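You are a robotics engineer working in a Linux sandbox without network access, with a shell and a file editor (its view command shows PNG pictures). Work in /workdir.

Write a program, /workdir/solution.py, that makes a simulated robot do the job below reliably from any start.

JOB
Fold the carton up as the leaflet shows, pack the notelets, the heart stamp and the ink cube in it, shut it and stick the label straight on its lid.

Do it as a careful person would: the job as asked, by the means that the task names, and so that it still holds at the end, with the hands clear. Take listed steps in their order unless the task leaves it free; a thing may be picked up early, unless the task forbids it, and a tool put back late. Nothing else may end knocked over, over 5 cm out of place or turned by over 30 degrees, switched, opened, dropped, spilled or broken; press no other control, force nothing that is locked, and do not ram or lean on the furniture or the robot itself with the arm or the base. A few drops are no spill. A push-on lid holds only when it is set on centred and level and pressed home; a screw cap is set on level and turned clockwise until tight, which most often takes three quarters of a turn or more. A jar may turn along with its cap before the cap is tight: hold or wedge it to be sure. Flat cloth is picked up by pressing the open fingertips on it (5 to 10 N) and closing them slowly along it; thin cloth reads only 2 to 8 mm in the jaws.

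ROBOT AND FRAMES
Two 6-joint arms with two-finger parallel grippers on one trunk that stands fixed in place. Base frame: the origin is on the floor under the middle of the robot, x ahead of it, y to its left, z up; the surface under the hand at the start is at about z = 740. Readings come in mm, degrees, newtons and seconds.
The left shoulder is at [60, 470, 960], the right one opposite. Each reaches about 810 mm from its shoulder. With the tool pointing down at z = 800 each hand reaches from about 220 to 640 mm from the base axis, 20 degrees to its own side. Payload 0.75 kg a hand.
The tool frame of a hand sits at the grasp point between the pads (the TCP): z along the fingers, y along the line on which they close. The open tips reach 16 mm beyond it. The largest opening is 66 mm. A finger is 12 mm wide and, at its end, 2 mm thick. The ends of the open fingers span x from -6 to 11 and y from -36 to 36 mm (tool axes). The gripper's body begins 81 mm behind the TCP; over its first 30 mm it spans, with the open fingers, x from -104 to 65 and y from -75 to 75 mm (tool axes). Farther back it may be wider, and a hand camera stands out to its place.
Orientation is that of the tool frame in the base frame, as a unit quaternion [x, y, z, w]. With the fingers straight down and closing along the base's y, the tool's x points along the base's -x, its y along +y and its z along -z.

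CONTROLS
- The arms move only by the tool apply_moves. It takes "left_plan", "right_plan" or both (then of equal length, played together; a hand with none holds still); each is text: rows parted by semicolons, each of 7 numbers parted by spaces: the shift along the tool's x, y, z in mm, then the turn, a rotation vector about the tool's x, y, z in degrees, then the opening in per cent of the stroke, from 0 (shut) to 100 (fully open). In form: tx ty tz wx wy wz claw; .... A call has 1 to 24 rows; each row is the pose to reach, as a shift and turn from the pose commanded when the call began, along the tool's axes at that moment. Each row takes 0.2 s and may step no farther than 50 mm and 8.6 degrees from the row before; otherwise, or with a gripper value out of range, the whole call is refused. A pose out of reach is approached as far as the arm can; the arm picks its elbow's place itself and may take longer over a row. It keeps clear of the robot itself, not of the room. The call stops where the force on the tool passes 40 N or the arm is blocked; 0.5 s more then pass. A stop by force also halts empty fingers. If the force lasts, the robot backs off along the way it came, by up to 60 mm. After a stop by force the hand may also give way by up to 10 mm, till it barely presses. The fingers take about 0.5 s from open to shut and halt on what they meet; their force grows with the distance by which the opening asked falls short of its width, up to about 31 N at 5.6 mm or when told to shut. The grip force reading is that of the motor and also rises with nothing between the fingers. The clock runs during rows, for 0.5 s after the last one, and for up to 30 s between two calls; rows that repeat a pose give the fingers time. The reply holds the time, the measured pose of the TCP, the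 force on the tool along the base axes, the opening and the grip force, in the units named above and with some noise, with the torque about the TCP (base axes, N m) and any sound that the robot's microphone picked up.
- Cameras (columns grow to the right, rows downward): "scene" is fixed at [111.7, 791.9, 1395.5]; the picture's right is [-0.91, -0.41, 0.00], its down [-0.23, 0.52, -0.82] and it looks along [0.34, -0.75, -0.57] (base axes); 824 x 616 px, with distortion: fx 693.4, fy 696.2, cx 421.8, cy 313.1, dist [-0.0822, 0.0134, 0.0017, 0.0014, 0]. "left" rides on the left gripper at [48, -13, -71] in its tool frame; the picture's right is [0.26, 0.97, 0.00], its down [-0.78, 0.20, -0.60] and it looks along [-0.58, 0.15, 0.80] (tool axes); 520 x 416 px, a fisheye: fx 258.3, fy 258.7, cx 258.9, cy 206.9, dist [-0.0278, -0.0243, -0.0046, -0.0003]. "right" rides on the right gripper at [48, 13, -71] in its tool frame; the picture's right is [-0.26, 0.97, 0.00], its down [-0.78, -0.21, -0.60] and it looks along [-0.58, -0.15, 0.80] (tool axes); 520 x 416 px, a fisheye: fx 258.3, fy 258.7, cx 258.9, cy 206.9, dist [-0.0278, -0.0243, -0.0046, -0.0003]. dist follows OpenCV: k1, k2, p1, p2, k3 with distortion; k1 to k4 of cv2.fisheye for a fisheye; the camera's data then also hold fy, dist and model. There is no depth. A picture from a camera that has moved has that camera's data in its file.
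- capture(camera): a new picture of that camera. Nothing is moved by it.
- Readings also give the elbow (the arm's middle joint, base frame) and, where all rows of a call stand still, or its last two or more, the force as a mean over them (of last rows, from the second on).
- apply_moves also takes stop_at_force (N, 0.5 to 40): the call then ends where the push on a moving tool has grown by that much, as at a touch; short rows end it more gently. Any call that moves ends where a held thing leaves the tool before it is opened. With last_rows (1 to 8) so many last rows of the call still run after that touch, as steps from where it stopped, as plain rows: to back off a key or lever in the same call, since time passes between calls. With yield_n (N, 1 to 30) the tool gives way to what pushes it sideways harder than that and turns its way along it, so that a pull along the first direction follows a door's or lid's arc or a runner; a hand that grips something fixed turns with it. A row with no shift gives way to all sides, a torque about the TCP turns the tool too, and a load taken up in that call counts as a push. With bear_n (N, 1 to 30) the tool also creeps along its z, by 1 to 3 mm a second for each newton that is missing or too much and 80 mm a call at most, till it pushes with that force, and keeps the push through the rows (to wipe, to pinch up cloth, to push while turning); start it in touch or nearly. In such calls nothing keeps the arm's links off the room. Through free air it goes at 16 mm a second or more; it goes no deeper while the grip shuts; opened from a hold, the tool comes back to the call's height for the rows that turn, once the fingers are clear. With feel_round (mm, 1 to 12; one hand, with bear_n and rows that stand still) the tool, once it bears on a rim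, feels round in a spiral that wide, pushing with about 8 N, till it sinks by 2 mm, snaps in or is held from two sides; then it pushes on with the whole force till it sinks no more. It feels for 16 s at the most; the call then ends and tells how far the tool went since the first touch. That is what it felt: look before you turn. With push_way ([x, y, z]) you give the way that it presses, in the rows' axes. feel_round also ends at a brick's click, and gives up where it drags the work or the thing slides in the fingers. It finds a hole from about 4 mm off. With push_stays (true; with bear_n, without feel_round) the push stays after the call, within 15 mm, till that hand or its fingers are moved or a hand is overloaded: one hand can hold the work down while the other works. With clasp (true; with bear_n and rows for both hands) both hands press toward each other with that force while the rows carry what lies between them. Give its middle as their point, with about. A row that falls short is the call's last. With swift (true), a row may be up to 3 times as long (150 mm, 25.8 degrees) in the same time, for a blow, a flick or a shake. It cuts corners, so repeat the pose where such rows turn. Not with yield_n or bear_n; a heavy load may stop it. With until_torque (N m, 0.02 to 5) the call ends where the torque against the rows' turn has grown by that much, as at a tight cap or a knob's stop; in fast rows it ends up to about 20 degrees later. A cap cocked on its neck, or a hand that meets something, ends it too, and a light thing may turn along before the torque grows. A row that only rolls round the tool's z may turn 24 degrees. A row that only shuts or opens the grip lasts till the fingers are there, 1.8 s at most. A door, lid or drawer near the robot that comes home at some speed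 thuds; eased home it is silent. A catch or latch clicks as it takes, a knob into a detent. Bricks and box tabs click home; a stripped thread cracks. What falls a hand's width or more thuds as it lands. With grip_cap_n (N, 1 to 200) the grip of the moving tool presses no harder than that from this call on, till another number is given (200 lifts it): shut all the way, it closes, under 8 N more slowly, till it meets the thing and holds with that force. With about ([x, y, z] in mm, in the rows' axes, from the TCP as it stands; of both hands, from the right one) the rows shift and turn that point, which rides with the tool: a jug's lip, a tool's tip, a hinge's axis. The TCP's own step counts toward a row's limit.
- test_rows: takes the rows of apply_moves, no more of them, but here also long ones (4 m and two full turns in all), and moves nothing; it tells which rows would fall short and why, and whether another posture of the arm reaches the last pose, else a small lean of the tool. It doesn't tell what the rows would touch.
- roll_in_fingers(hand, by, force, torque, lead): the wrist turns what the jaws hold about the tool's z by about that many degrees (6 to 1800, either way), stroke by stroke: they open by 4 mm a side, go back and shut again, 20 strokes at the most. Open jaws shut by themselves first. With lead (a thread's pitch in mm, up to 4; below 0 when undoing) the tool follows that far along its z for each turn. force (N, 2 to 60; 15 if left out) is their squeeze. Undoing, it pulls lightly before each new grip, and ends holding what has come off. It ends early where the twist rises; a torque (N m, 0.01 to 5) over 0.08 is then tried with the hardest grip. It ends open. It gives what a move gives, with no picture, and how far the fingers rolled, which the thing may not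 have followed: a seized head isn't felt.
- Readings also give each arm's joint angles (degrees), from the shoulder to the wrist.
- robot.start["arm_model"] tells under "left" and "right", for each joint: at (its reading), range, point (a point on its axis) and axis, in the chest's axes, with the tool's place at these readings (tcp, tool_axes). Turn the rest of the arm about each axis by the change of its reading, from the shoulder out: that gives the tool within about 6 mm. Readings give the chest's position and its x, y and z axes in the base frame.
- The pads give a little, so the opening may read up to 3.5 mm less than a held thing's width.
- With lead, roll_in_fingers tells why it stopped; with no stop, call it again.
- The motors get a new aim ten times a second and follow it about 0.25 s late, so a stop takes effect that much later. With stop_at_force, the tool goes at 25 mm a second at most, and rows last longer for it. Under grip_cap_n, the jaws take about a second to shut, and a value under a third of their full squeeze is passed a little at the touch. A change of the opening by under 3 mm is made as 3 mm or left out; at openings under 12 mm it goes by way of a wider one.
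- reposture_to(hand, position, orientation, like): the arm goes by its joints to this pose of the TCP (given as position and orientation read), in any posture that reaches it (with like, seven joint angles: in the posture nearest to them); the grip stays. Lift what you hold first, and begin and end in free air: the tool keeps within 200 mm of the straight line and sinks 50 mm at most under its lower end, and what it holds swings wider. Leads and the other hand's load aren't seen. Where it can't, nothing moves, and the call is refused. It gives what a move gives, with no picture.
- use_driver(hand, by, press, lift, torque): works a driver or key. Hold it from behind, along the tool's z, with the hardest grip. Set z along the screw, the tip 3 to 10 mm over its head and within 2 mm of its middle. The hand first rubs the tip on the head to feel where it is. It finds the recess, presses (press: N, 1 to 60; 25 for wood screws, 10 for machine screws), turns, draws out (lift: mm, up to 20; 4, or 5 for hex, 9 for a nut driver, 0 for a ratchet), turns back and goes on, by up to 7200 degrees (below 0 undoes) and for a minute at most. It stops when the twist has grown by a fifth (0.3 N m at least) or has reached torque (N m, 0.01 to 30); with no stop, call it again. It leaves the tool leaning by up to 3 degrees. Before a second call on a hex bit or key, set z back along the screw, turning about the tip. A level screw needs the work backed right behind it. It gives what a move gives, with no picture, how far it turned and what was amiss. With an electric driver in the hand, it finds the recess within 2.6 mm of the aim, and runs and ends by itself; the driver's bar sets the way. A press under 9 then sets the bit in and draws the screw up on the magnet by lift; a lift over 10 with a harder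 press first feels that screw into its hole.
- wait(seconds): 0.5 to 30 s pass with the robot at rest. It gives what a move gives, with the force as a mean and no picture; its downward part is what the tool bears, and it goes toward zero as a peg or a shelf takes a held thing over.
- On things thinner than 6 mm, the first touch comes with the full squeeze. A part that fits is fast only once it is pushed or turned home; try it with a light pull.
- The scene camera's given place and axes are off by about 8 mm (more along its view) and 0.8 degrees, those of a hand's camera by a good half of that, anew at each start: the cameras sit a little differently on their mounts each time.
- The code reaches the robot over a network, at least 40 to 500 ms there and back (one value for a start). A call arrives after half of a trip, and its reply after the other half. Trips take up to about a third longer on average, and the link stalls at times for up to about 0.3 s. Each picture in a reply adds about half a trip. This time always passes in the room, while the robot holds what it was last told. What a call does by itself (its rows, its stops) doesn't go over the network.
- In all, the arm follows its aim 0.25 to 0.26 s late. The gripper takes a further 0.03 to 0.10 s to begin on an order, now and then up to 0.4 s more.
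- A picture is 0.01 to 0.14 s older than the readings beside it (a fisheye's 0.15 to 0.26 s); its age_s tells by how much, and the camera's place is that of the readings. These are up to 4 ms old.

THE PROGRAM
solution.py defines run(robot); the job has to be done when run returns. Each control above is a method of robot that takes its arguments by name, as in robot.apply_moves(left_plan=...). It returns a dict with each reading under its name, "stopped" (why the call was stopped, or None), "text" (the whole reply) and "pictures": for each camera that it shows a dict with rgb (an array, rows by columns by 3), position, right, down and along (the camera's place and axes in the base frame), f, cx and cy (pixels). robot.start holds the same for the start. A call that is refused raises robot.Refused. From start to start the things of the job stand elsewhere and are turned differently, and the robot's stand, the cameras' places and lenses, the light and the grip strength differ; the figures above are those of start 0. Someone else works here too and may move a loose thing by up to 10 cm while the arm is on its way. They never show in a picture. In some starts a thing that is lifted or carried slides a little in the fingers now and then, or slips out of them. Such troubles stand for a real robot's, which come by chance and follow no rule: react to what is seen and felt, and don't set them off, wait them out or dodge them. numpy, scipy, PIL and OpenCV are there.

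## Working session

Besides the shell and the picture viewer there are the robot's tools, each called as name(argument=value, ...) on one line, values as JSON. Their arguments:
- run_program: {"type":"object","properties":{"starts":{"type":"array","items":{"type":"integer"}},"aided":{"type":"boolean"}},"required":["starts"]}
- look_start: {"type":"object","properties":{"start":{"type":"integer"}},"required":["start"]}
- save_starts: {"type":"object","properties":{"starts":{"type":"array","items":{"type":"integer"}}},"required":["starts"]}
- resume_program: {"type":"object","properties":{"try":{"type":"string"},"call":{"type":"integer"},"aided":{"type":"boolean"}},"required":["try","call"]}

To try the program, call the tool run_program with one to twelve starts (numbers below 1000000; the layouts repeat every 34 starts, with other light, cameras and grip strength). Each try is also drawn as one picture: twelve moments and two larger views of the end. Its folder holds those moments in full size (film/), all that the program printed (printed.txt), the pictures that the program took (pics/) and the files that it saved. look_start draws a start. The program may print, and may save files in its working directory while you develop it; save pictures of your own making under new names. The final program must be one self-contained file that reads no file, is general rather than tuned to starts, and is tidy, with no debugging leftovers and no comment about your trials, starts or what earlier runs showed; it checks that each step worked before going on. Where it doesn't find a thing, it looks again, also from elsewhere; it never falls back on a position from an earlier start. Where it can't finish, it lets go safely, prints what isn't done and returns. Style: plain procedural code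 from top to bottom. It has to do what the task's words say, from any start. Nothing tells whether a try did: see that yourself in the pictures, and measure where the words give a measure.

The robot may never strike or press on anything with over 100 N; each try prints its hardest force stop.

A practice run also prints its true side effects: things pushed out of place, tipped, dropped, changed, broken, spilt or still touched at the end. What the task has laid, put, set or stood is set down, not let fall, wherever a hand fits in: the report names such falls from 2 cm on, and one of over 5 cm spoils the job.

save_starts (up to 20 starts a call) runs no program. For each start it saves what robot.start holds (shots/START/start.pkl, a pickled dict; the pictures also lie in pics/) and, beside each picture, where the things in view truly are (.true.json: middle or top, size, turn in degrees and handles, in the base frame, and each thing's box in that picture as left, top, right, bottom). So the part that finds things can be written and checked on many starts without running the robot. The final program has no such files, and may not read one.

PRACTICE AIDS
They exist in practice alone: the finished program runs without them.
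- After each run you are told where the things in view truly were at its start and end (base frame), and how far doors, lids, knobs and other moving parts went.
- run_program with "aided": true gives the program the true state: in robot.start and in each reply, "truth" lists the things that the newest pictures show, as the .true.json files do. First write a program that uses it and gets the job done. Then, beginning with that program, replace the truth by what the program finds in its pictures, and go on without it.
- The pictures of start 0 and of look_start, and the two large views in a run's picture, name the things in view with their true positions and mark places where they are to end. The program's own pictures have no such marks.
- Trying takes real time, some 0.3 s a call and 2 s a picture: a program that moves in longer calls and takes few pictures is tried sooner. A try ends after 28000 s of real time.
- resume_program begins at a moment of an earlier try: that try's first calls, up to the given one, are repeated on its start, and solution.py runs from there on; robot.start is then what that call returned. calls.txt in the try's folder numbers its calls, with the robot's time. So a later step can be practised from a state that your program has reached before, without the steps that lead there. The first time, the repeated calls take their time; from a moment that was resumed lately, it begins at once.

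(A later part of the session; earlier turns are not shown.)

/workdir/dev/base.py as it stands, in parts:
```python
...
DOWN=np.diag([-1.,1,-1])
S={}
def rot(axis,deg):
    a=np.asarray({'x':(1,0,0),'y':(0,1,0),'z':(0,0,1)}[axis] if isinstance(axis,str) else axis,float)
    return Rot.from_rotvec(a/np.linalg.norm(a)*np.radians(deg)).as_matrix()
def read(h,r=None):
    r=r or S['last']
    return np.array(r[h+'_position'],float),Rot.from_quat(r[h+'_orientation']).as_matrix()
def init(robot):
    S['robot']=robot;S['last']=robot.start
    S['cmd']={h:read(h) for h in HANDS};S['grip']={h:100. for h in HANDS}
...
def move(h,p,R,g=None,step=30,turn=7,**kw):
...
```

View /tmp/m.png

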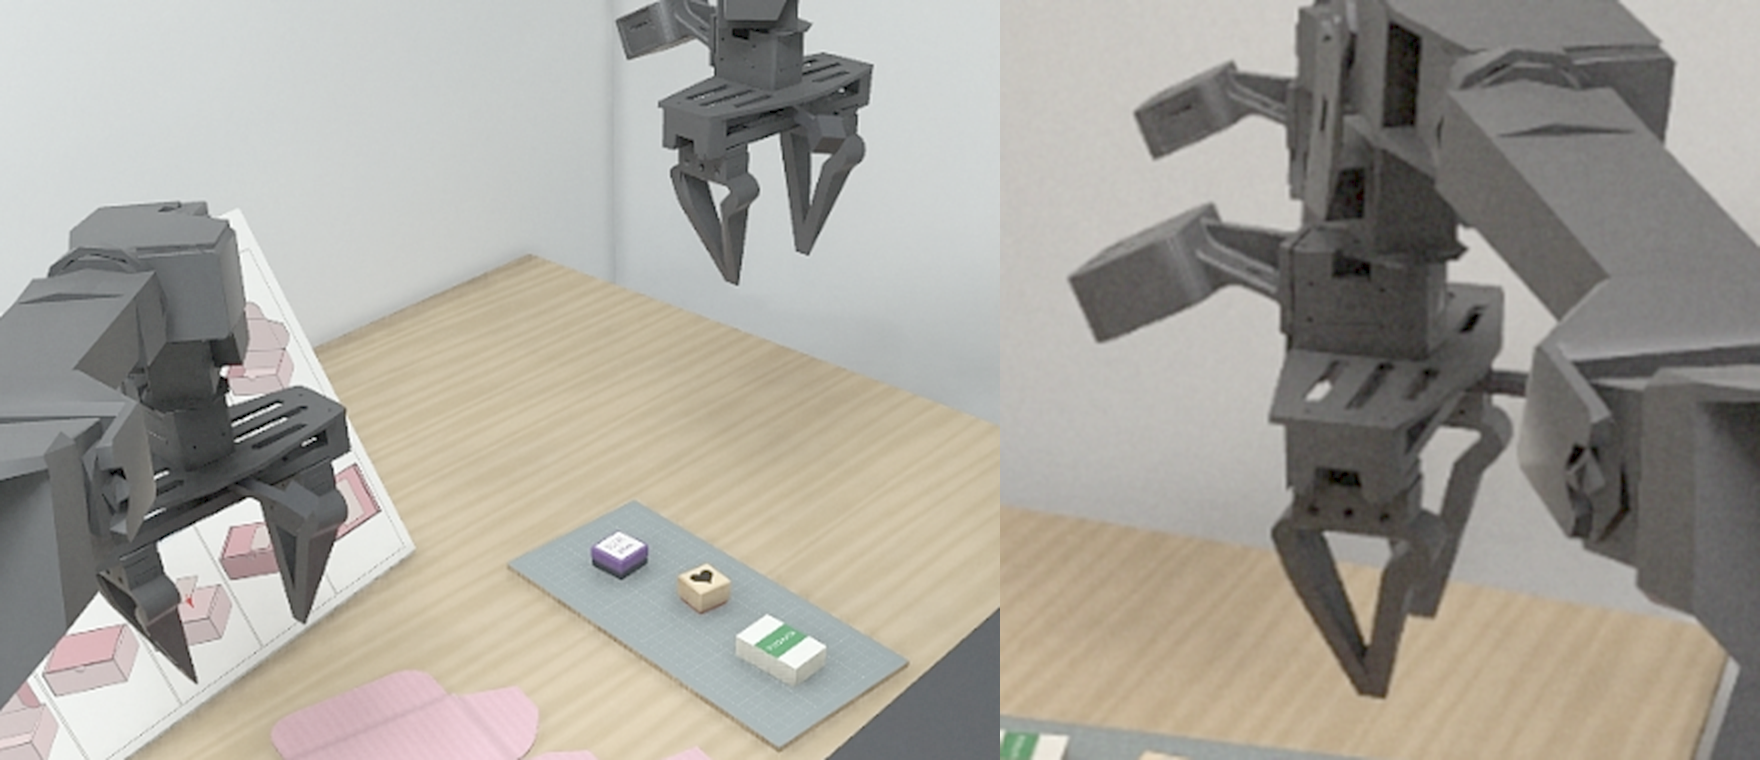

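```bash
cd /workdir; cat > dev/geo1.py <<'EOF'
import json,numpy as np,collections
np.set_printoptions(precision=2,suppress=True)
acc=collections.defaultdict(list)
for i in range(34):
    T={}
    for c in ['scene','left','right']:
        for t in json.load(open(f'/workdir/shots/{i}/pics/000_{c}.true.json'))['things']: T[t['name']]=t
    c=np.array(T['carton']['centre'][:2]);a=np.radians(T['carton']['yaw'])
    M=np.array([[np.cos(a),np.sin(a)],[-np.sin(a),np.cos(a)]])
    for n,t in T.items():
        if n.startswith('carton '):
            for k in ['pivot','centre','top']:
                if k in t: acc[n,k].append(M@(np.array(t[k][:2])-c))
            if 'handles' in t: acc[n,'handle'].append(M@(np.array(t['handles'][0][:2])-c))
for k in sorted(acc): print(k,len(acc[k]),np.mean(acc[k],0),np.std(acc[k],0))
EOF
python3 dev/geo1.py; python3 -c "
from PIL import Image
Image.open('/workdir/runs/003_start0/pics/004_left.png').crop((60,0,480,300)).resize((1680,1200),Image.BICUBIC).save('/tmp/m.png')"
```

```text
('carton back wall', 'centre') 30 [ 0.19 71.06] [0.59 0.31]
('carton back wall', 'pivot') 30 [ 0.03 46.  ] [0.42 0.4 ]
('carton front wall', 'centre') 32 [  0.11 -70.6 ] [0.54 0.35]
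('carton front wall', 'pivot') 32 [  0.07 -45.96] [0.57 0.28]
('carton inside', 'top') 34 [-0.01  4.06] [0.4  0.27]
('carton left back ear', 'centre') 26 [-92.9   69.21] [0.53 0.49]
('carton left back ear', 'handle') 26 [-107.46   65.34] [0.4  0.55]
('carton left back ear', 'pivot') 26 [-73.34  71.43] [0.58 0.57]
('carton left front ear', 'centre') 31 [-92.91 -69.17] [0.55 0.64]
('carton left front ear', 'handle') 31 [-107.44  -65.43] [0.56 0.67]
('carton left front ear', 'pivot') 31 [-73.46 -71.44] [0.61 0.48]
('carton left inner wall', 'centre') 22 [-154.79   -0.03] [0.45 0.84]
('carton left inner wall', 'handle') 22 [-171.75   -0.12] [0.47 0.89]
('carton left inner wall', 'pivot') 22 [-130.49   -0.06] [0.45 0.85]
('carton left lid wing', 'centre') 16 [-85.88 141.85] [0.78 0.6 ]
('carton left lid wing', 'handle') 16 [-101.55  151.2 ] [0.92 0.6 ]
('carton left lid wing', 'pivot') 16 [-67.6  139.95] [0.89 0.6 ]
('carton left outer wall', 'centre') 32 [-101.05    0.02] [0.36 0.51]
('carton left outer wall', 'pivot') 32 [-75.61   0.01] [0.41 0.45]
('carton left wall top', 'centre') 28 [-128.25    0.05] [0.33 0.77]
('carton left wall top', 'pivot') 28 [-125.69   -0.09] [0.39 0.72]
('carton lid', 'centre') 11 [ -0.11 140.96] [0.64 0.4 ]
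('carton lid', 'pivot') 11 [-0.21 96.1 ] [0.56 0.49]
('carton right back ear', 'centre') 13 [92.94 69.  ] [0.5  0.52]
('carton right back ear', 'handle') 13 [107.48  65.29] [0.51 0.58]
('carton right back ear', 'pivot') 13 [73.38 71.22] [0.62 0.51]
('carton right front ear', 'centre') 21 [ 92.97 -69.35] [0.54 0.58]
('carton right front ear', 'handle') 21 [107.48 -65.6 ] [0.52 0.59]
('carton right front ear', 'pivot') 21 [ 73.35 -71.55] [0.64 0.37]
('carton right inner wall', 'centre') 18 [154.87  -0.02] [0.27 0.84]
('carton right inner wall', 'handle') 18 [171.87   0.09] [0.46 0.97]
('carton right inner wall', 'pivot') 18 [130.65   0.01] [0.35 0.76]
('carton right lid wing', 'centre') 5 [ 85.66 141.92] [1.13 0.48]
('carton right lid wing', 'handle') 5 [101.66 151.59] [0.84 0.65]
('carton right lid wing', 'pivot') 5 [ 67.42 140.01] [0.77 0.34]
('carton right outer wall', 'centre') 21 [100.99   0.03] [0.41 0.63]
('carton right outer wall', 'pivot') 21 [75.83  0.24] [0.31 0.46]
('carton right wall top', 'centre') 16 [128.27  -0.24] [0.53 0.72]
('carton right wall top', 'pivot') 16 [125.66  -0.19] [0.47 0.65]
('carton tuck flap', 'centre') 1 [ -1.38 208.  ] [0. 0.]
('carton tuck flap', 'handle') 1 [ -1.86 221.92] [0. 0.]
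('carton tuck flap', 'pivot') 1 [ -1.46 185.15] [0. 0.]
```

View /tmp/m.png

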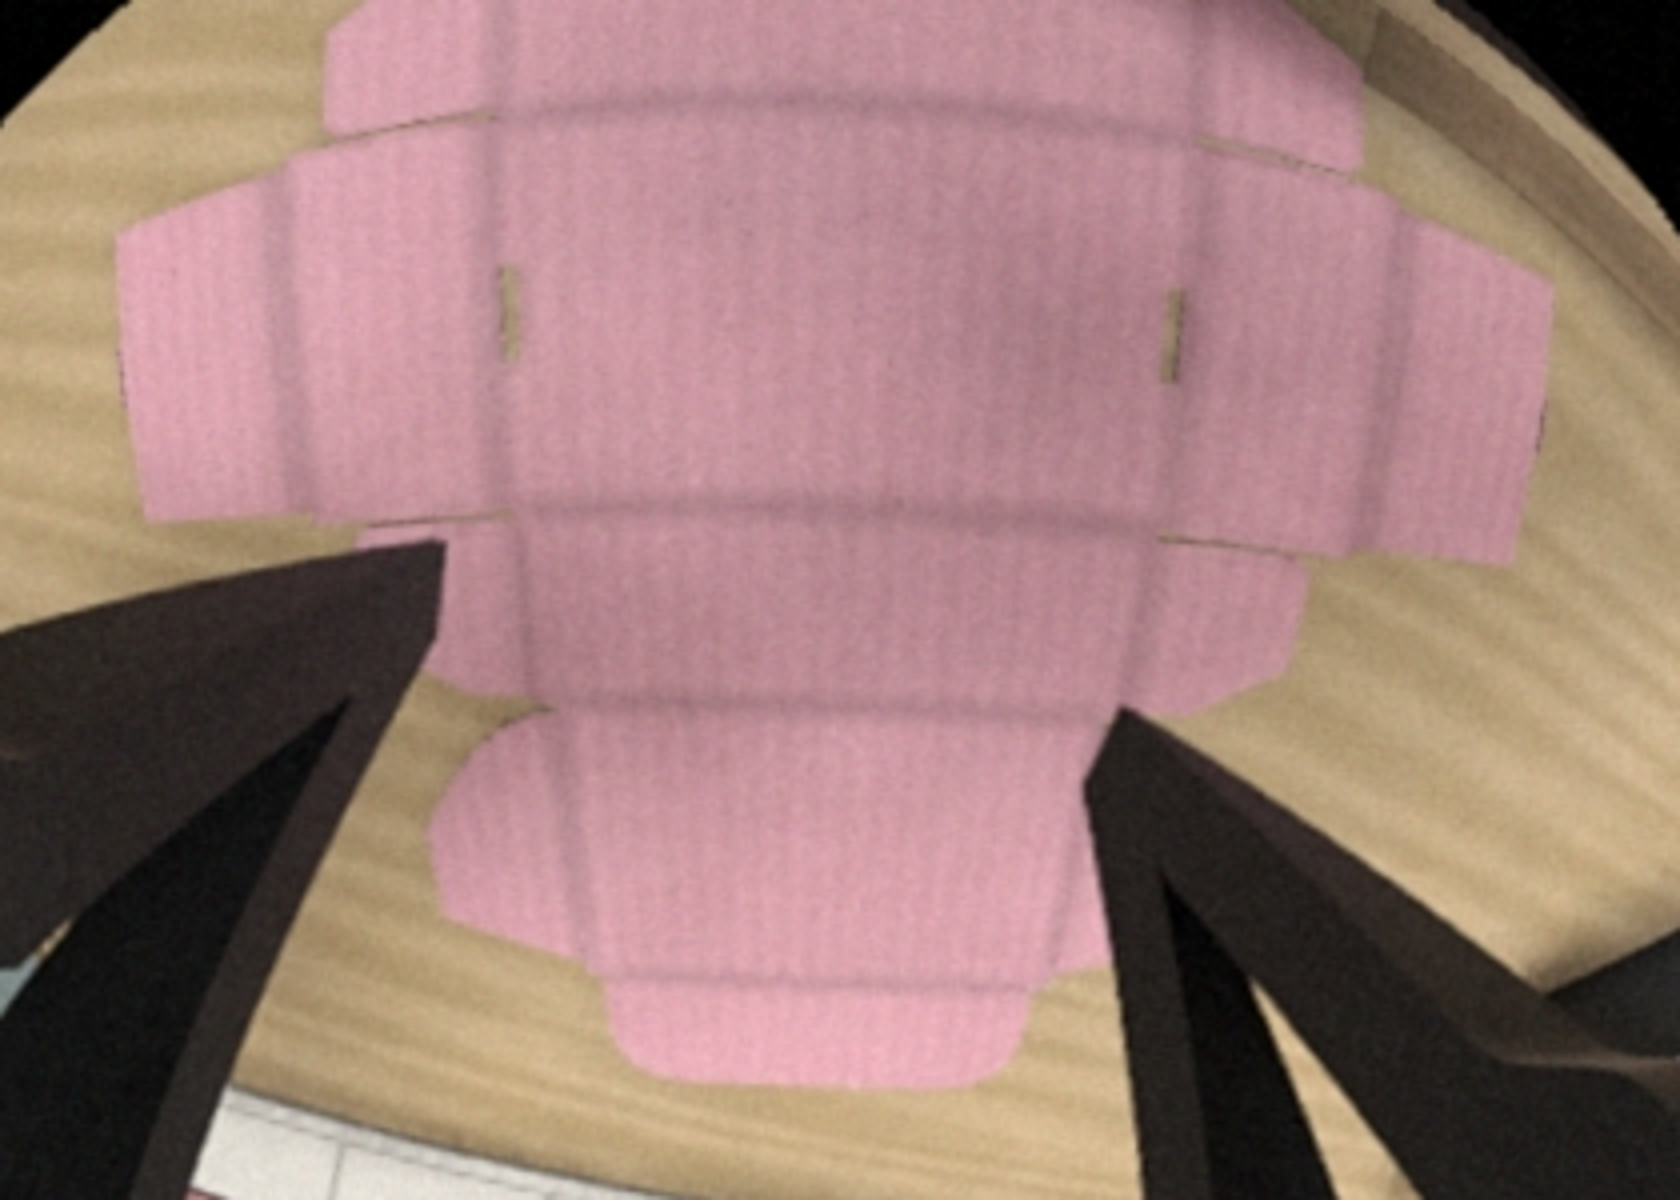

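```bash
cd /workdir; cat > dev/cam.py <<'EOF'
import json,numpy as np,cv2
from scipy.spatial.transform import Rotation as Rot
from scipy.optimize import least_squares
np.set_printoptions(precision=2,suppress=True,linewidth=200)
def load(path):
    p=json.load(open(path[:-4]+'.json'));p['rgb']=cv2.imread(path)[:,:,::-1].copy();return p
def cam_pose(p): return np.array(p['position'],float),np.array([p['right'],p['down'],p['along']],float).T
def proj_cam(p,X):
    k=p['dist']
    if p['model']=='fisheye':
        r=np.hypot(X[...,0],X[...,1])+1e-9;t=np.arctan2(r,X[...,2]);t2=t*t
        s=t*(1+t2*(k[0]+t2*(k[1]+t2*(k[2]+t2*k[3]))))/r
        x,y=X[...,0]*s,X[...,1]*s
    else:
        a,b=X[...,0]/X[...,2],X[...,1]/X[...,2];r2=a*a+b*b;s=1+r2*(k[0]+r2*(k[1]+r2*k[4]))
        x=a*s+2*k[2]*a*b+k[3]*(r2+2*a*a);y=b*s+k[2]*(r2+2*b*b)+2*k[3]*a*b
    return np.stack([p['f']*x+p['cx'],p['fy']*y+p['cy']],-1)
def proj(p,X,pose=None):
    c,R=pose or cam_pose(p);return proj_cam(p,(X-c)@R)
def frame(c,yaw): return np.array([c[0],c[1],740.]),Rot.from_euler('z',yaw,degrees=True).as_matrix()
def pnp(p,X,px,pose=None):
    c,R=pose or cam_pose(p)
    f=lambda q:(proj(p,X,(c+q[:3],Rot.from_rotvec(q[3:]/100).as_matrix()@R))-px).ravel()
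    s=least_squares(f,np.zeros(6));q=s.x
    return (c+q[:3],Rot.from_rotvec(q[3:]/100).as_matrix()@R),s.fun,np.r_[q[:3],np.degrees(q[3:]/100)]
def rectify(p,pose,F,lim=(-200,200,-120,250),s=4,z=1.5):
    u,v=np.meshgrid(np.arange(lim[0],lim[1],1/s),np.arange(lim[3],lim[2],-1/s))
    X=np.stack([u,v,u*0+z],-1)@F[1].T+F[0]
    m=proj(p,X,pose).astype('float32')
    return cv2.remap(p['rgb'],m[...,0],m[...,1],cv2.INTER_CUBIC)
EOF
cat > dev/geo2.py <<'EOF'
from cam import *
p=load('/workdir/runs/003_start0/pics/004_left.png')
F=frame((304,48),-74.7)
pts=np.array([[75.7,-46,495,118],[-75.7,-46,1197,143],[75.7,46,513,515],[-75.7,46,1160,537],[125.7,-46,288,160],[-125.7,-46,1398,205],[125.7,46,316,524],[-125.7,46,1352,555],[67.5,185,595,975],[-67.5,185,1050,990]])
X=np.c_[pts[:,:2],np.full(len(pts),1.5)]@F[1].T+F[0];px=pts[:,2:]/4+[60,0]-0.375
pose,res,q=pnp(p,X,px);print(res,q)
im=rectify(p,pose,F)
for u in range(-200,200,20): cv2.line(im,((u+200)*4,0),((u+200)*4,2000),(0,0,255) if u%100==0 else (120,120,255),1);cv2.putText(im,str(u),((u+200)*4,12),0,.4,(0,0,0))
for v in range(-120,250,20): cv2.line(im,(0,(250-v)*4),(2000,(250-v)*4),(0,0,255) if v%100==0 else (120,120,255),1);cv2.putText(im,str(v),(0,(250-v)*4),0,.4,(0,0,0))
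cv2.imwrite('/tmp/m.png',im[:,:,::-1])
EOF
cd dev; python3 geo2.py
```

```text
[-0.97  1.2   1.72  1.46 -1.41 -1.03  1.83 -1.2   0.59  0.63 -0.84 -0.77  0.48 -0.24 -0.6   0.26 -0.63  0.21 -0.13 -0.24] [ 3.51  3.31  7.33 -1.81  2.68  1.17]
```

View /tmp/m.png

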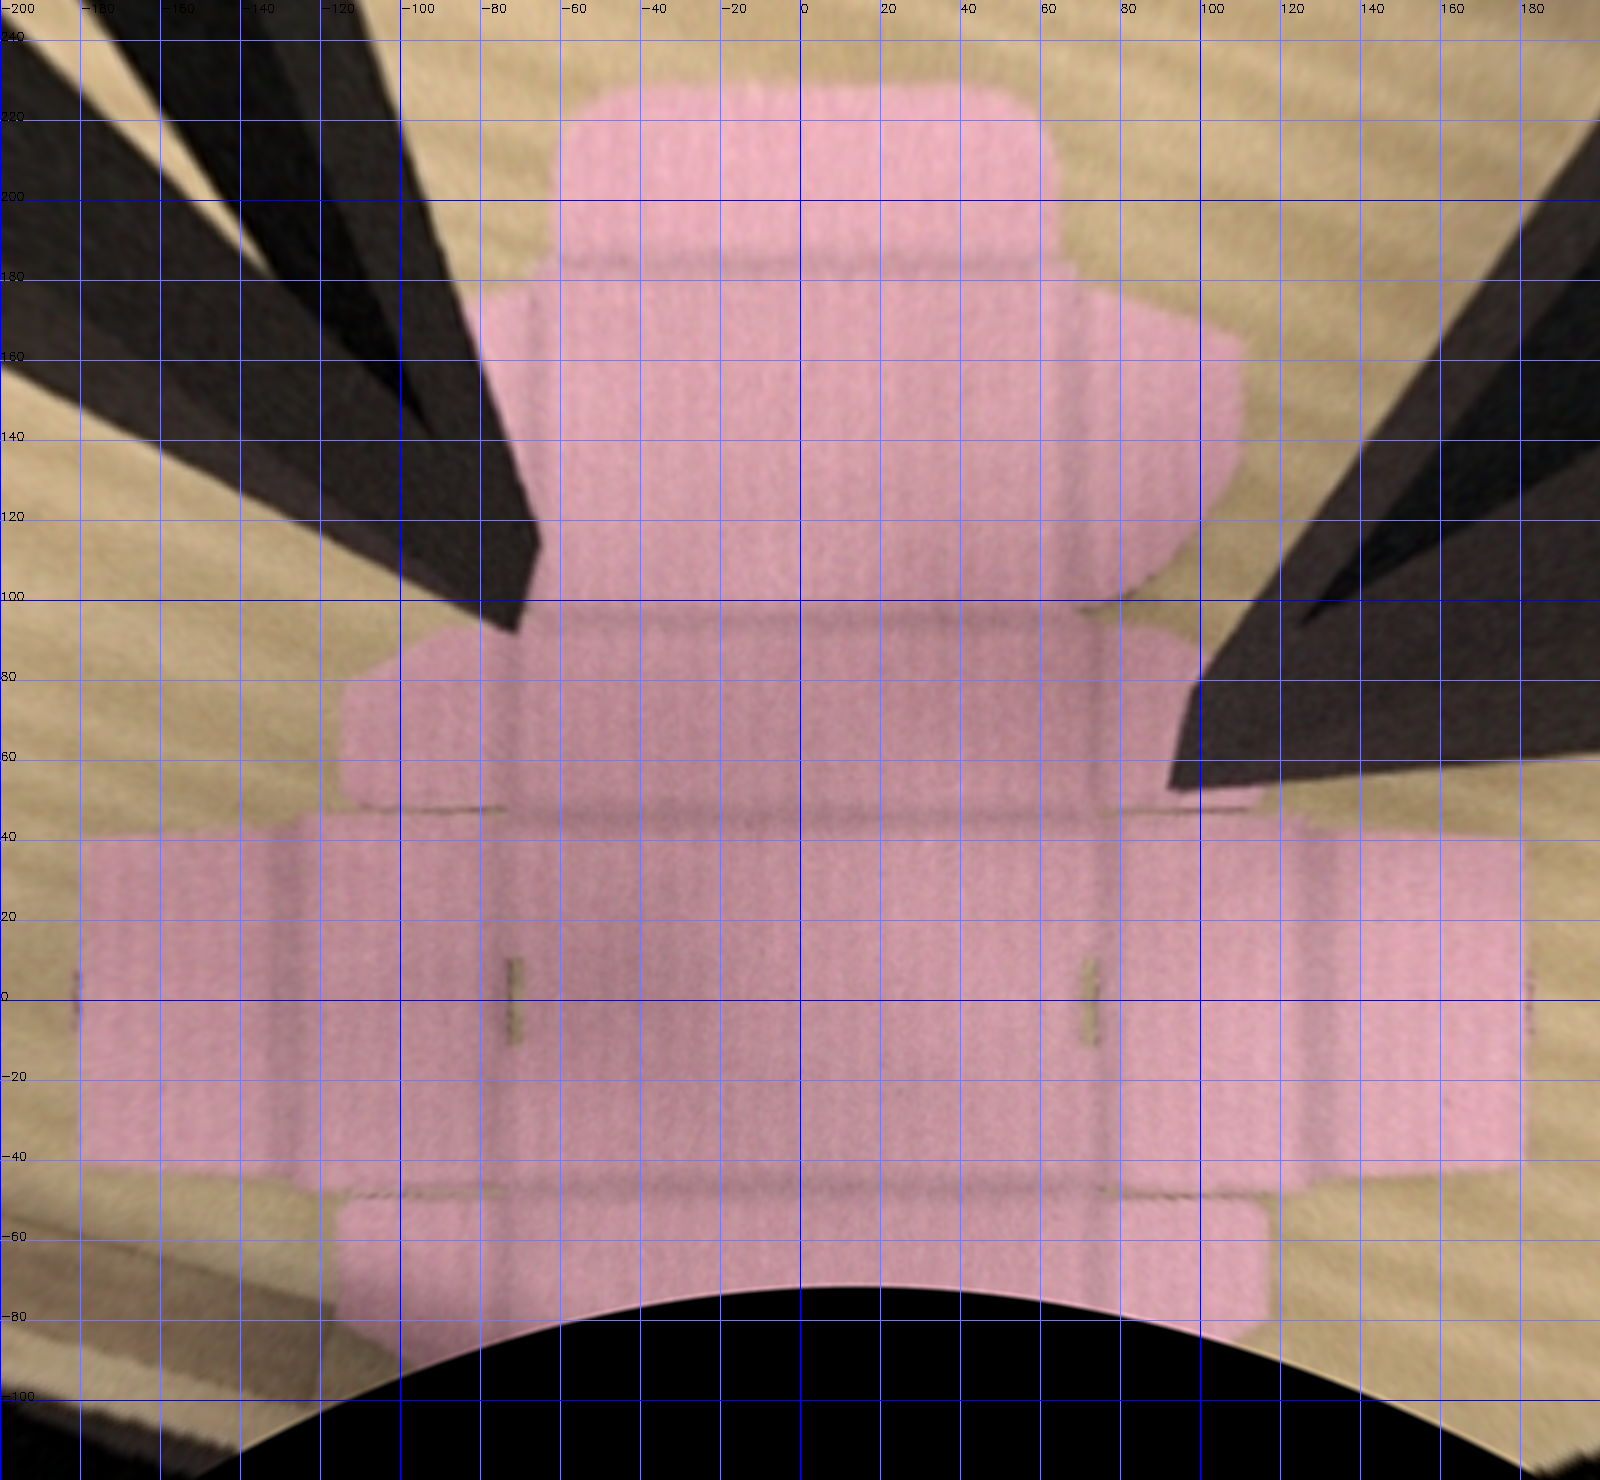

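```bash
cd /workdir; cat > dev/e2.py <<'EOF'
def run(robot):
    init(robot)
    T={t['name']:t for t in robot.start['truth']}
    c=np.array(T['carton']['centre'])
    rng=np.random.default_rng(1)
    log=[]
    for h,sg in (('left',1),('right',-1)):
        o='right' if h=='left' else 'left'
        move(o,[300,-sg*330,1020],DOWN)
        for k in range(22):
            yaw=rng.uniform(-70,70)
            tilt=rng.uniform(0,45);az=np.radians(rng.uniform(-100,100)-sg*70)
            z=np.array([np.sin(np.radians(tilt))*np.cos(az),np.sin(np.radians(tilt))*np.sin(az),-np.cos(np.radians(tilt))])
            ax=np.cross([0,0,-1],z)
            R=rot(ax,tilt)@rot('z',yaw)@DOWN
            look=R@np.array([-0.25,0.1*sg,0.96])
            aim=c+[30+rng.uniform(-30,30),rng.uniform(-40,40),0]
            hgt=rng.uniform(50,150)
            p=aim-look*hgt/abs(look[2])
            p[0]=np.clip(p[0],290,450)
            r=move(h,p,R,g=100)
            r1={a:b for a,b in r.items() if a not in('pictures','truth')}
            r=robot.wait(seconds=0.6)
            pic=robot.capture(camera=h)['pictures'][h]
            log.append(dict(h=h,cmd=S['cmd'][h],r1=r1,r={a:b for a,b in r.items() if a not in('pictures','truth')},pic=pic))
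            print(h,k,r1['stopped'],read(h,r)[0]-p)
        move(h,[330,sg*100,1000],DOWN)
    pickle.dump(dict(log=log,start=robot.start),open('cal.pkl','wb'))
EOF
cat dev/base.py dev/e2.py > solution.py
```

```text
(no output)
```

run_program(starts=[11,14], aided=true)

```text
start 11: the program ran to its end; ended at 179 s after 136 calls; force stops 0; side effects: none; picture: runs/004_start11/film.png
truly, at the start (base frame, mm): carton middle [362.0, 33.0, 741.0], turned -90.0 degrees; notelets middle [407.0, -319.0, 755.0], turned -87.0 degrees; carton inside top [366.0, 33.0, 742.0], turned -90.0 degrees; heart stamp middle [497.0, -330.0, 757.0], turned -98.0 degrees; ink cube middle [577.0, -316.0, 755.0], turned -85.0 degrees; label middle [378.0, 384.0, 815.0], turned -123.0 degrees; carton left outer wall middle [362.0, 134.0, 741.0], turned to -0.0 degrees (shut 90.0, open 0.0); carton left front ear middle [292.0, 126.0, 741.0], turned to -0.0 degrees (shut 90.0, open 0.0); carton left wall top middle [362.0, 162.0, 741.0], turned to -0.0 degrees (shut 90.0, open 0.0); carton front wall middle [291.0, 33.0, 741.0], turned to 0.0 degrees (shut 90.0, open 0.0); carton left inner wall middle [362.0, 188.0, 741.0], turned to -0.0 degrees (shut 90.0, open 0.0); carton left back ear middle [431.0, 126.0, 741.0], turned to 0.0 degrees (shut 90.0, open 0.0); carton back wall middle [433.0, 33.0, 741.0], turned to -0.0 degrees (shut 90.0, open 0.0); carton right front ear middle [292.0, -60.0, 741.0], turned to -0.0 degrees (shut 90.0, open 0.0); carton left lid wing middle [504.0, 119.0, 741.0], turned to 0.0 degrees (shut 90.0, open 0.0); carton right outer wall middle [362.0, -68.0, 741.0], turned to -0.0 degrees (shut 90.0, open 0.0)
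truly, at the end (base frame, mm): carton middle [368.0, 47.0, 741.0], turned -124.0 degrees; notelets middle [407.0, -319.0, 755.0], turned -87.0 degrees; carton inside top [372.0, 44.0, 742.0], turned -124.0 degrees; heart stamp middle [497.0, -330.0, 757.0], turned -98.0 degrees; ink cube middle [577.0, -316.0, 755.0], turned -85.0 degrees; label middle [378.0, 384.0, 815.0], turned -123.0 degrees; carton right lid wing middle [437.0, -104.0, 741.0], turned to 0.1 degrees (shut 90.0, open 0.0); carton right back ear middle [373.0, -69.0, 741.0], turned to 0.2 degrees (shut 90.0, open 0.0); carton right inner wall middle [281.0, -82.0, 741.0], turned to 0.0 degrees (shut 90.0, open 0.0); carton right wall top middle [296.0, -60.0, 741.0], turned to 0.0 degrees (shut 90.0, open 0.0); carton right outer wall middle [311.0, -37.0, 741.0], turned to 0.0 degrees (shut 90.0, open 0.0); carton lid middle [485.0, -33.0, 741.0], turned to -0.0 degrees (shut 90.0, open 0.0); gift box parts board middle [492.0, -320.0, 743.0], turned -91.0 degrees; carton back wall middle [427.0, 6.0, 741.0], turned to 0.0 degrees (shut 90.0, open 0.0); carton tuck flap middle [540.0, -70.0, 741.0], turned to -0.0 degrees (shut 90.0, open 0.0); label feeder middle [418.0, 358.0, 777.0], turned -123.0 degrees
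truly, parts that move: carton left outer wall turns from 90 (shut) to 0 (open) degrees: -0 at the start, -0 to -0 on the way, 0 at the end; carton left front ear turns from 90 (shut) to 0 (open) degrees: -0 at the start, -0 to -0 on the way, -0 at the end; carton left wall top turns from 90 (shut) to 0 (open) degrees: -0 at the start, -0 to -0 on the way, 0 at the end; carton front wall turns from 90 (shut) to 0 (open) degrees: 0 at the start, 0 to 0 on the way, -0 at the end; carton left inner wall turns from 90 (shut) to 0 (open) degrees: -0 at the start, -0 to -0 on the way, -0 at the end; carton left back ear turns from 90 (shut) to 0 (open) degrees: 0 at the start, 0 to 0.2 on the way, 0.2 at the end; carton back wall turns from 90 (shut) to 0 (open) degrees: -0 at the start, -0 to -0 on the way, 0 at the end; carton right front ear turns from 90 (shut) to 0 (open) degrees: -0 at the start, -0 to -0 on the way, 0 at the end
left 0 None [0.1 1.1 3.2]
left 1 None [-0.2  1.8 -6.8]
left 2 None [-1.1 -0.1  2.4]
left 3 None [-0.8  3.5 -9.7]
left 4 None [ 1.9  0.  -5.9]
left 5 None [0.  2.1 2.3]
left 6 None [-0.2 -2.  -2.8]
left 7 None [1.  2.1 2. ]
left 8 None [ 2.1 -0.  -2.9]
left 9 None [0.3 2.1 0.7]
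left 10 None [-0.5  0.3  1.3]
left 11 None [-0.3  0.5 -8.1]
left 12 None [-0.1  0.5 -6.9]
left 13 None [ 5.2 -3.8 14.6]
left 14 None [ 2.7 -2.2  7.2]
left 15 None [ 1.5 -2.  -2.9]
left 16 None [ 1.2 -3.9  1.1]
left 17 None [ 1.3 -0.8 10.4]
left 18 None [ 5.  -0.5  7.1]
left 19 None [ 2.2 -0.1 -3.9]
left 20 None [ 3.3 -0.8  3.9]
left 21 None [ 1.6 -1.4  8.3]
right 0 None [ 1.5 -2.4 -0.2]
right 1 None [-0.1  0.4  0.8]
right 2 None [  2.2  -2.6 -10.9]
right 3 None [ -1.6  -3.4 -12.9]
right 4 None [ 2.4 -2.3  0.7]
right 5 None [-1.3  0.4 -6.5]
right 6 None [-1.  -1.5 -0.5]
right 7 None [ 23.1 -33.3   3. ]
right 8 None [  3.3 -32.9 -44.3]
right 9 None [ 17.5 -43.3 -37.4]
right 10 None [ 29.3 -35.7  10.5]
right 11 None [ 27.4 -45.  -16.5]
right 12 None [  5.3 -27.2 -27.5]
right 13 None [  8.9 -40.2 -51. ]
right 14 None [ 26.7 -55.4 -38.3]
right 15 None [  5.4 -30.6 -34.4]
right 16 None [ 33.6 -54.2 -19.4]
right 17 None [  1.7 -23.1 -22.5]
right 18 None [ 13.7 -35.7 -19.6]
right 19 None [  6.3 -28.2 -22.8]
right 20 None [  4.1 -26.6 -27.3]
right 21 None [  0.  -26.4 -30.4]

start 14: the program ran to its end; ended at 173 s after 136 calls; force stops 0; side effects: none; picture: runs/004_start14/film.png
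truly, at the start (base frame, mm): carton middle [353.0, -37.0, 741.0], turned -92.0 degrees; notelets middle [484.0, -408.0, 755.0], turned 128.0 degrees; carton inside top [357.0, -37.0, 742.0], turned -92.0 degrees; heart stamp middle [404.0, -450.0, 757.0], turned 117.0 degrees; ink cube middle [346.0, -507.0, 755.0], turned 130.0 degrees; label middle [391.0, 210.0, 815.0], turned -79.0 degrees; carton front wall middle [283.0, -34.0, 741.0], turned to 0.0 degrees (shut 90.0, open 0.0); carton left front ear middle [288.0, 59.0, 741.0], turned to -0.0 degrees (shut 90.0, open 0.0); carton left outer wall middle [357.0, 64.0, 741.0], turned to -0.0 degrees (shut 90.0, open 0.0); carton left wall top middle [359.0, 91.0, 741.0], turned to -0.0 degrees (shut 90.0, open 0.0); carton right front ear middle [280.0, -127.0, 741.0], turned to -0.0 degrees (shut 90.0, open 0.0); carton left inner wall middle [360.0, 118.0, 741.0], turned to -0.0 degrees (shut 90.0, open 0.0); carton back wall middle [424.0, -40.0, 741.0], turned to -0.0 degrees (shut 90.0, open 0.0); carton right outer wall middle [349.0, -138.0, 741.0], turned to -0.0 degrees (shut 90.0, open 0.0); carton left back ear middle [426.0, 53.0, 741.0], turned to 0.0 degrees (shut 90.0, open 0.0); carton right wall top middle [348.0, -165.0, 741.0], turned to -0.0 degrees (shut 90.0, open 0.0)
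truly, at the end (base frame, mm): carton middle [353.0, -37.0, 741.0], turned -92.0 degrees; notelets middle [484.0, -408.0, 755.0], turned 128.0 degrees; carton inside top [357.0, -37.0, 742.0], turned -92.0 degrees; heart stamp middle [404.0, -450.0, 757.0], turned 117.0 degrees; ink cube middle [346.0, -507.0, 755.0], turned 130.0 degrees; label middle [391.0, 210.0, 815.0], turned -79.0 degrees; carton right outer wall middle [349.0, -138.0, 741.0], turned to -0.0 degrees (shut 90.0, open 0.0); carton right front ear middle [280.0, -127.0, 741.0], turned to -0.0 degrees (shut 90.0, open 0.0); carton right wall top middle [348.0, -165.0, 741.0], turned to -0.0 degrees (shut 90.0, open 0.0); carton front wall middle [283.0, -34.0, 741.0], turned to 0.0 degrees (shut 90.0, open 0.0); carton right inner wall middle [347.0, -192.0, 741.0], turned to -0.0 degrees (shut 90.0, open 0.0); carton right back ear middle [418.0, -133.0, 741.0], turned to 0.0 degrees (shut 90.0, open 0.0); carton back wall middle [424.0, -40.0, 741.0], turned to -0.0 degrees (shut 90.0, open 0.0); carton right lid wing middle [491.0, -128.0, 741.0], turned to 0.0 degrees (shut 90.0, open 0.0); carton left front ear middle [288.0, 59.0, 741.0], turned to -0.0 degrees (shut 90.0, open 0.0); carton left outer wall middle [357.0, 64.0, 741.0], turned to -0.0 degrees (shut 90.0, open 0.0)
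truly, parts that move: carton front wall turns from 90 (shut) to 0 (open) degrees: 0 at the start, 0 to 0 on the way, 0 at the end; carton left front ear turns from 90 (shut) to 0 (open) degrees: -0 at the start, -0 to -0 on the way, -0 at the end; carton left outer wall turns from 90 (shut) to 0 (open) degrees: -0 at the start, -0 to -0 on the way, -0 at the end; carton left wall top turns from 90 (shut) to 0 (open) degrees: -0 at the start, -0 to -0 on the way, -0 at the end; carton right front ear turns from 90 (shut) to 0 (open) degrees: -0 at the start, -0 to -0 on the way, -0 at the end; carton left inner wall turns from 90 (shut) to 0 (open) degrees: -0 at the start, -0 to -0 on the way, -0 at the end; carton back wall turns from 90 (shut) to 0 (open) degrees: -0 at the start, -0 to -0 on the way, -0 at the end; carton right outer wall turns from 90 (shut) to 0 (open) degrees: -0 at the start, -0 to -0 on the way, -0 at the end
left 0 None [-33.8   1.3  26. ]
left 1 None [-34.7   3.7   2.5]
left 2 None [-33.8   5.   19.4]
left 3 None [-40.6   0.2   8.4]
left 4 None [-37.6   0.    1. ]
left 5 None [-39.    1.3  13.5]
left 6 None [-37.4   0.3  12.1]
left 7 None [-35.3   3.1   8.4]
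left 8 None [-35.6   2.4   4.9]
left 9 None [-32.4   6.2  19.7]
left 10 None [-31.2   7.3  18.6]
left 11 None [-34.8   4.7  -3.3]
left 12 None [-38.8   0.2  -0.8]
left 13 None [-26.    4.5  17.1]
left 14 None [-31.9   6.9  10.8]
left 15 None [-34.2   7.7  -4.9]
left 16 None [-34.5   4.2  13.6]
left 17 None [-30.    7.9  10.4]
left 18 None [-35.4   0.4  10.6]
left 19 None [-33.3   5.7   2. ]
left 20 None [-30.9   6.9  -2.9]
left 21 None [-35.    4.3  14.7]
right 0 None [-0.5 -3.6 -1.2]
right 1 None [-1.6 -3.7 -0.8]
right 2 None [ 1.9 -3.2 -8.2]
right 3 None [ -1.6  -4.  -10.4]
right 4 None [ 1.1 -4.  -1.5]
right 5 None [ 0.6  2.9 -3.7]
right 6 None [-1.2 -1.5  0. ]
right 7 None [-0.9 -0.9 -2.8]
right 8 None [ 0.4 -2.7 -9.2]
right 9 None [-0.1 -3.3 -1.4]
right 10 None [ 1.2 -2.  -1.7]
right 11 None [  1.2  -2.3 -13.5]
right 12 None [ 1.9  0.  -5.8]
right 13 None [-0.2 -1.  -7.9]
right 14 None [ 0.5 -1.4 -1.7]
right 15 None [4.1 0.8 4.5]
right 16 None [-2.  -1.8 -1.3]
right 17 None [-1.  -0.9 -0.9]
right 18 None [ 1.4 -1.9 -1.6]
right 19 None [ 1.8 -1.7 -1. ]
right 20 None [ 1.8 -2.9 -7.3]
right 21 None [-0.3 -2.3  0.5]
```

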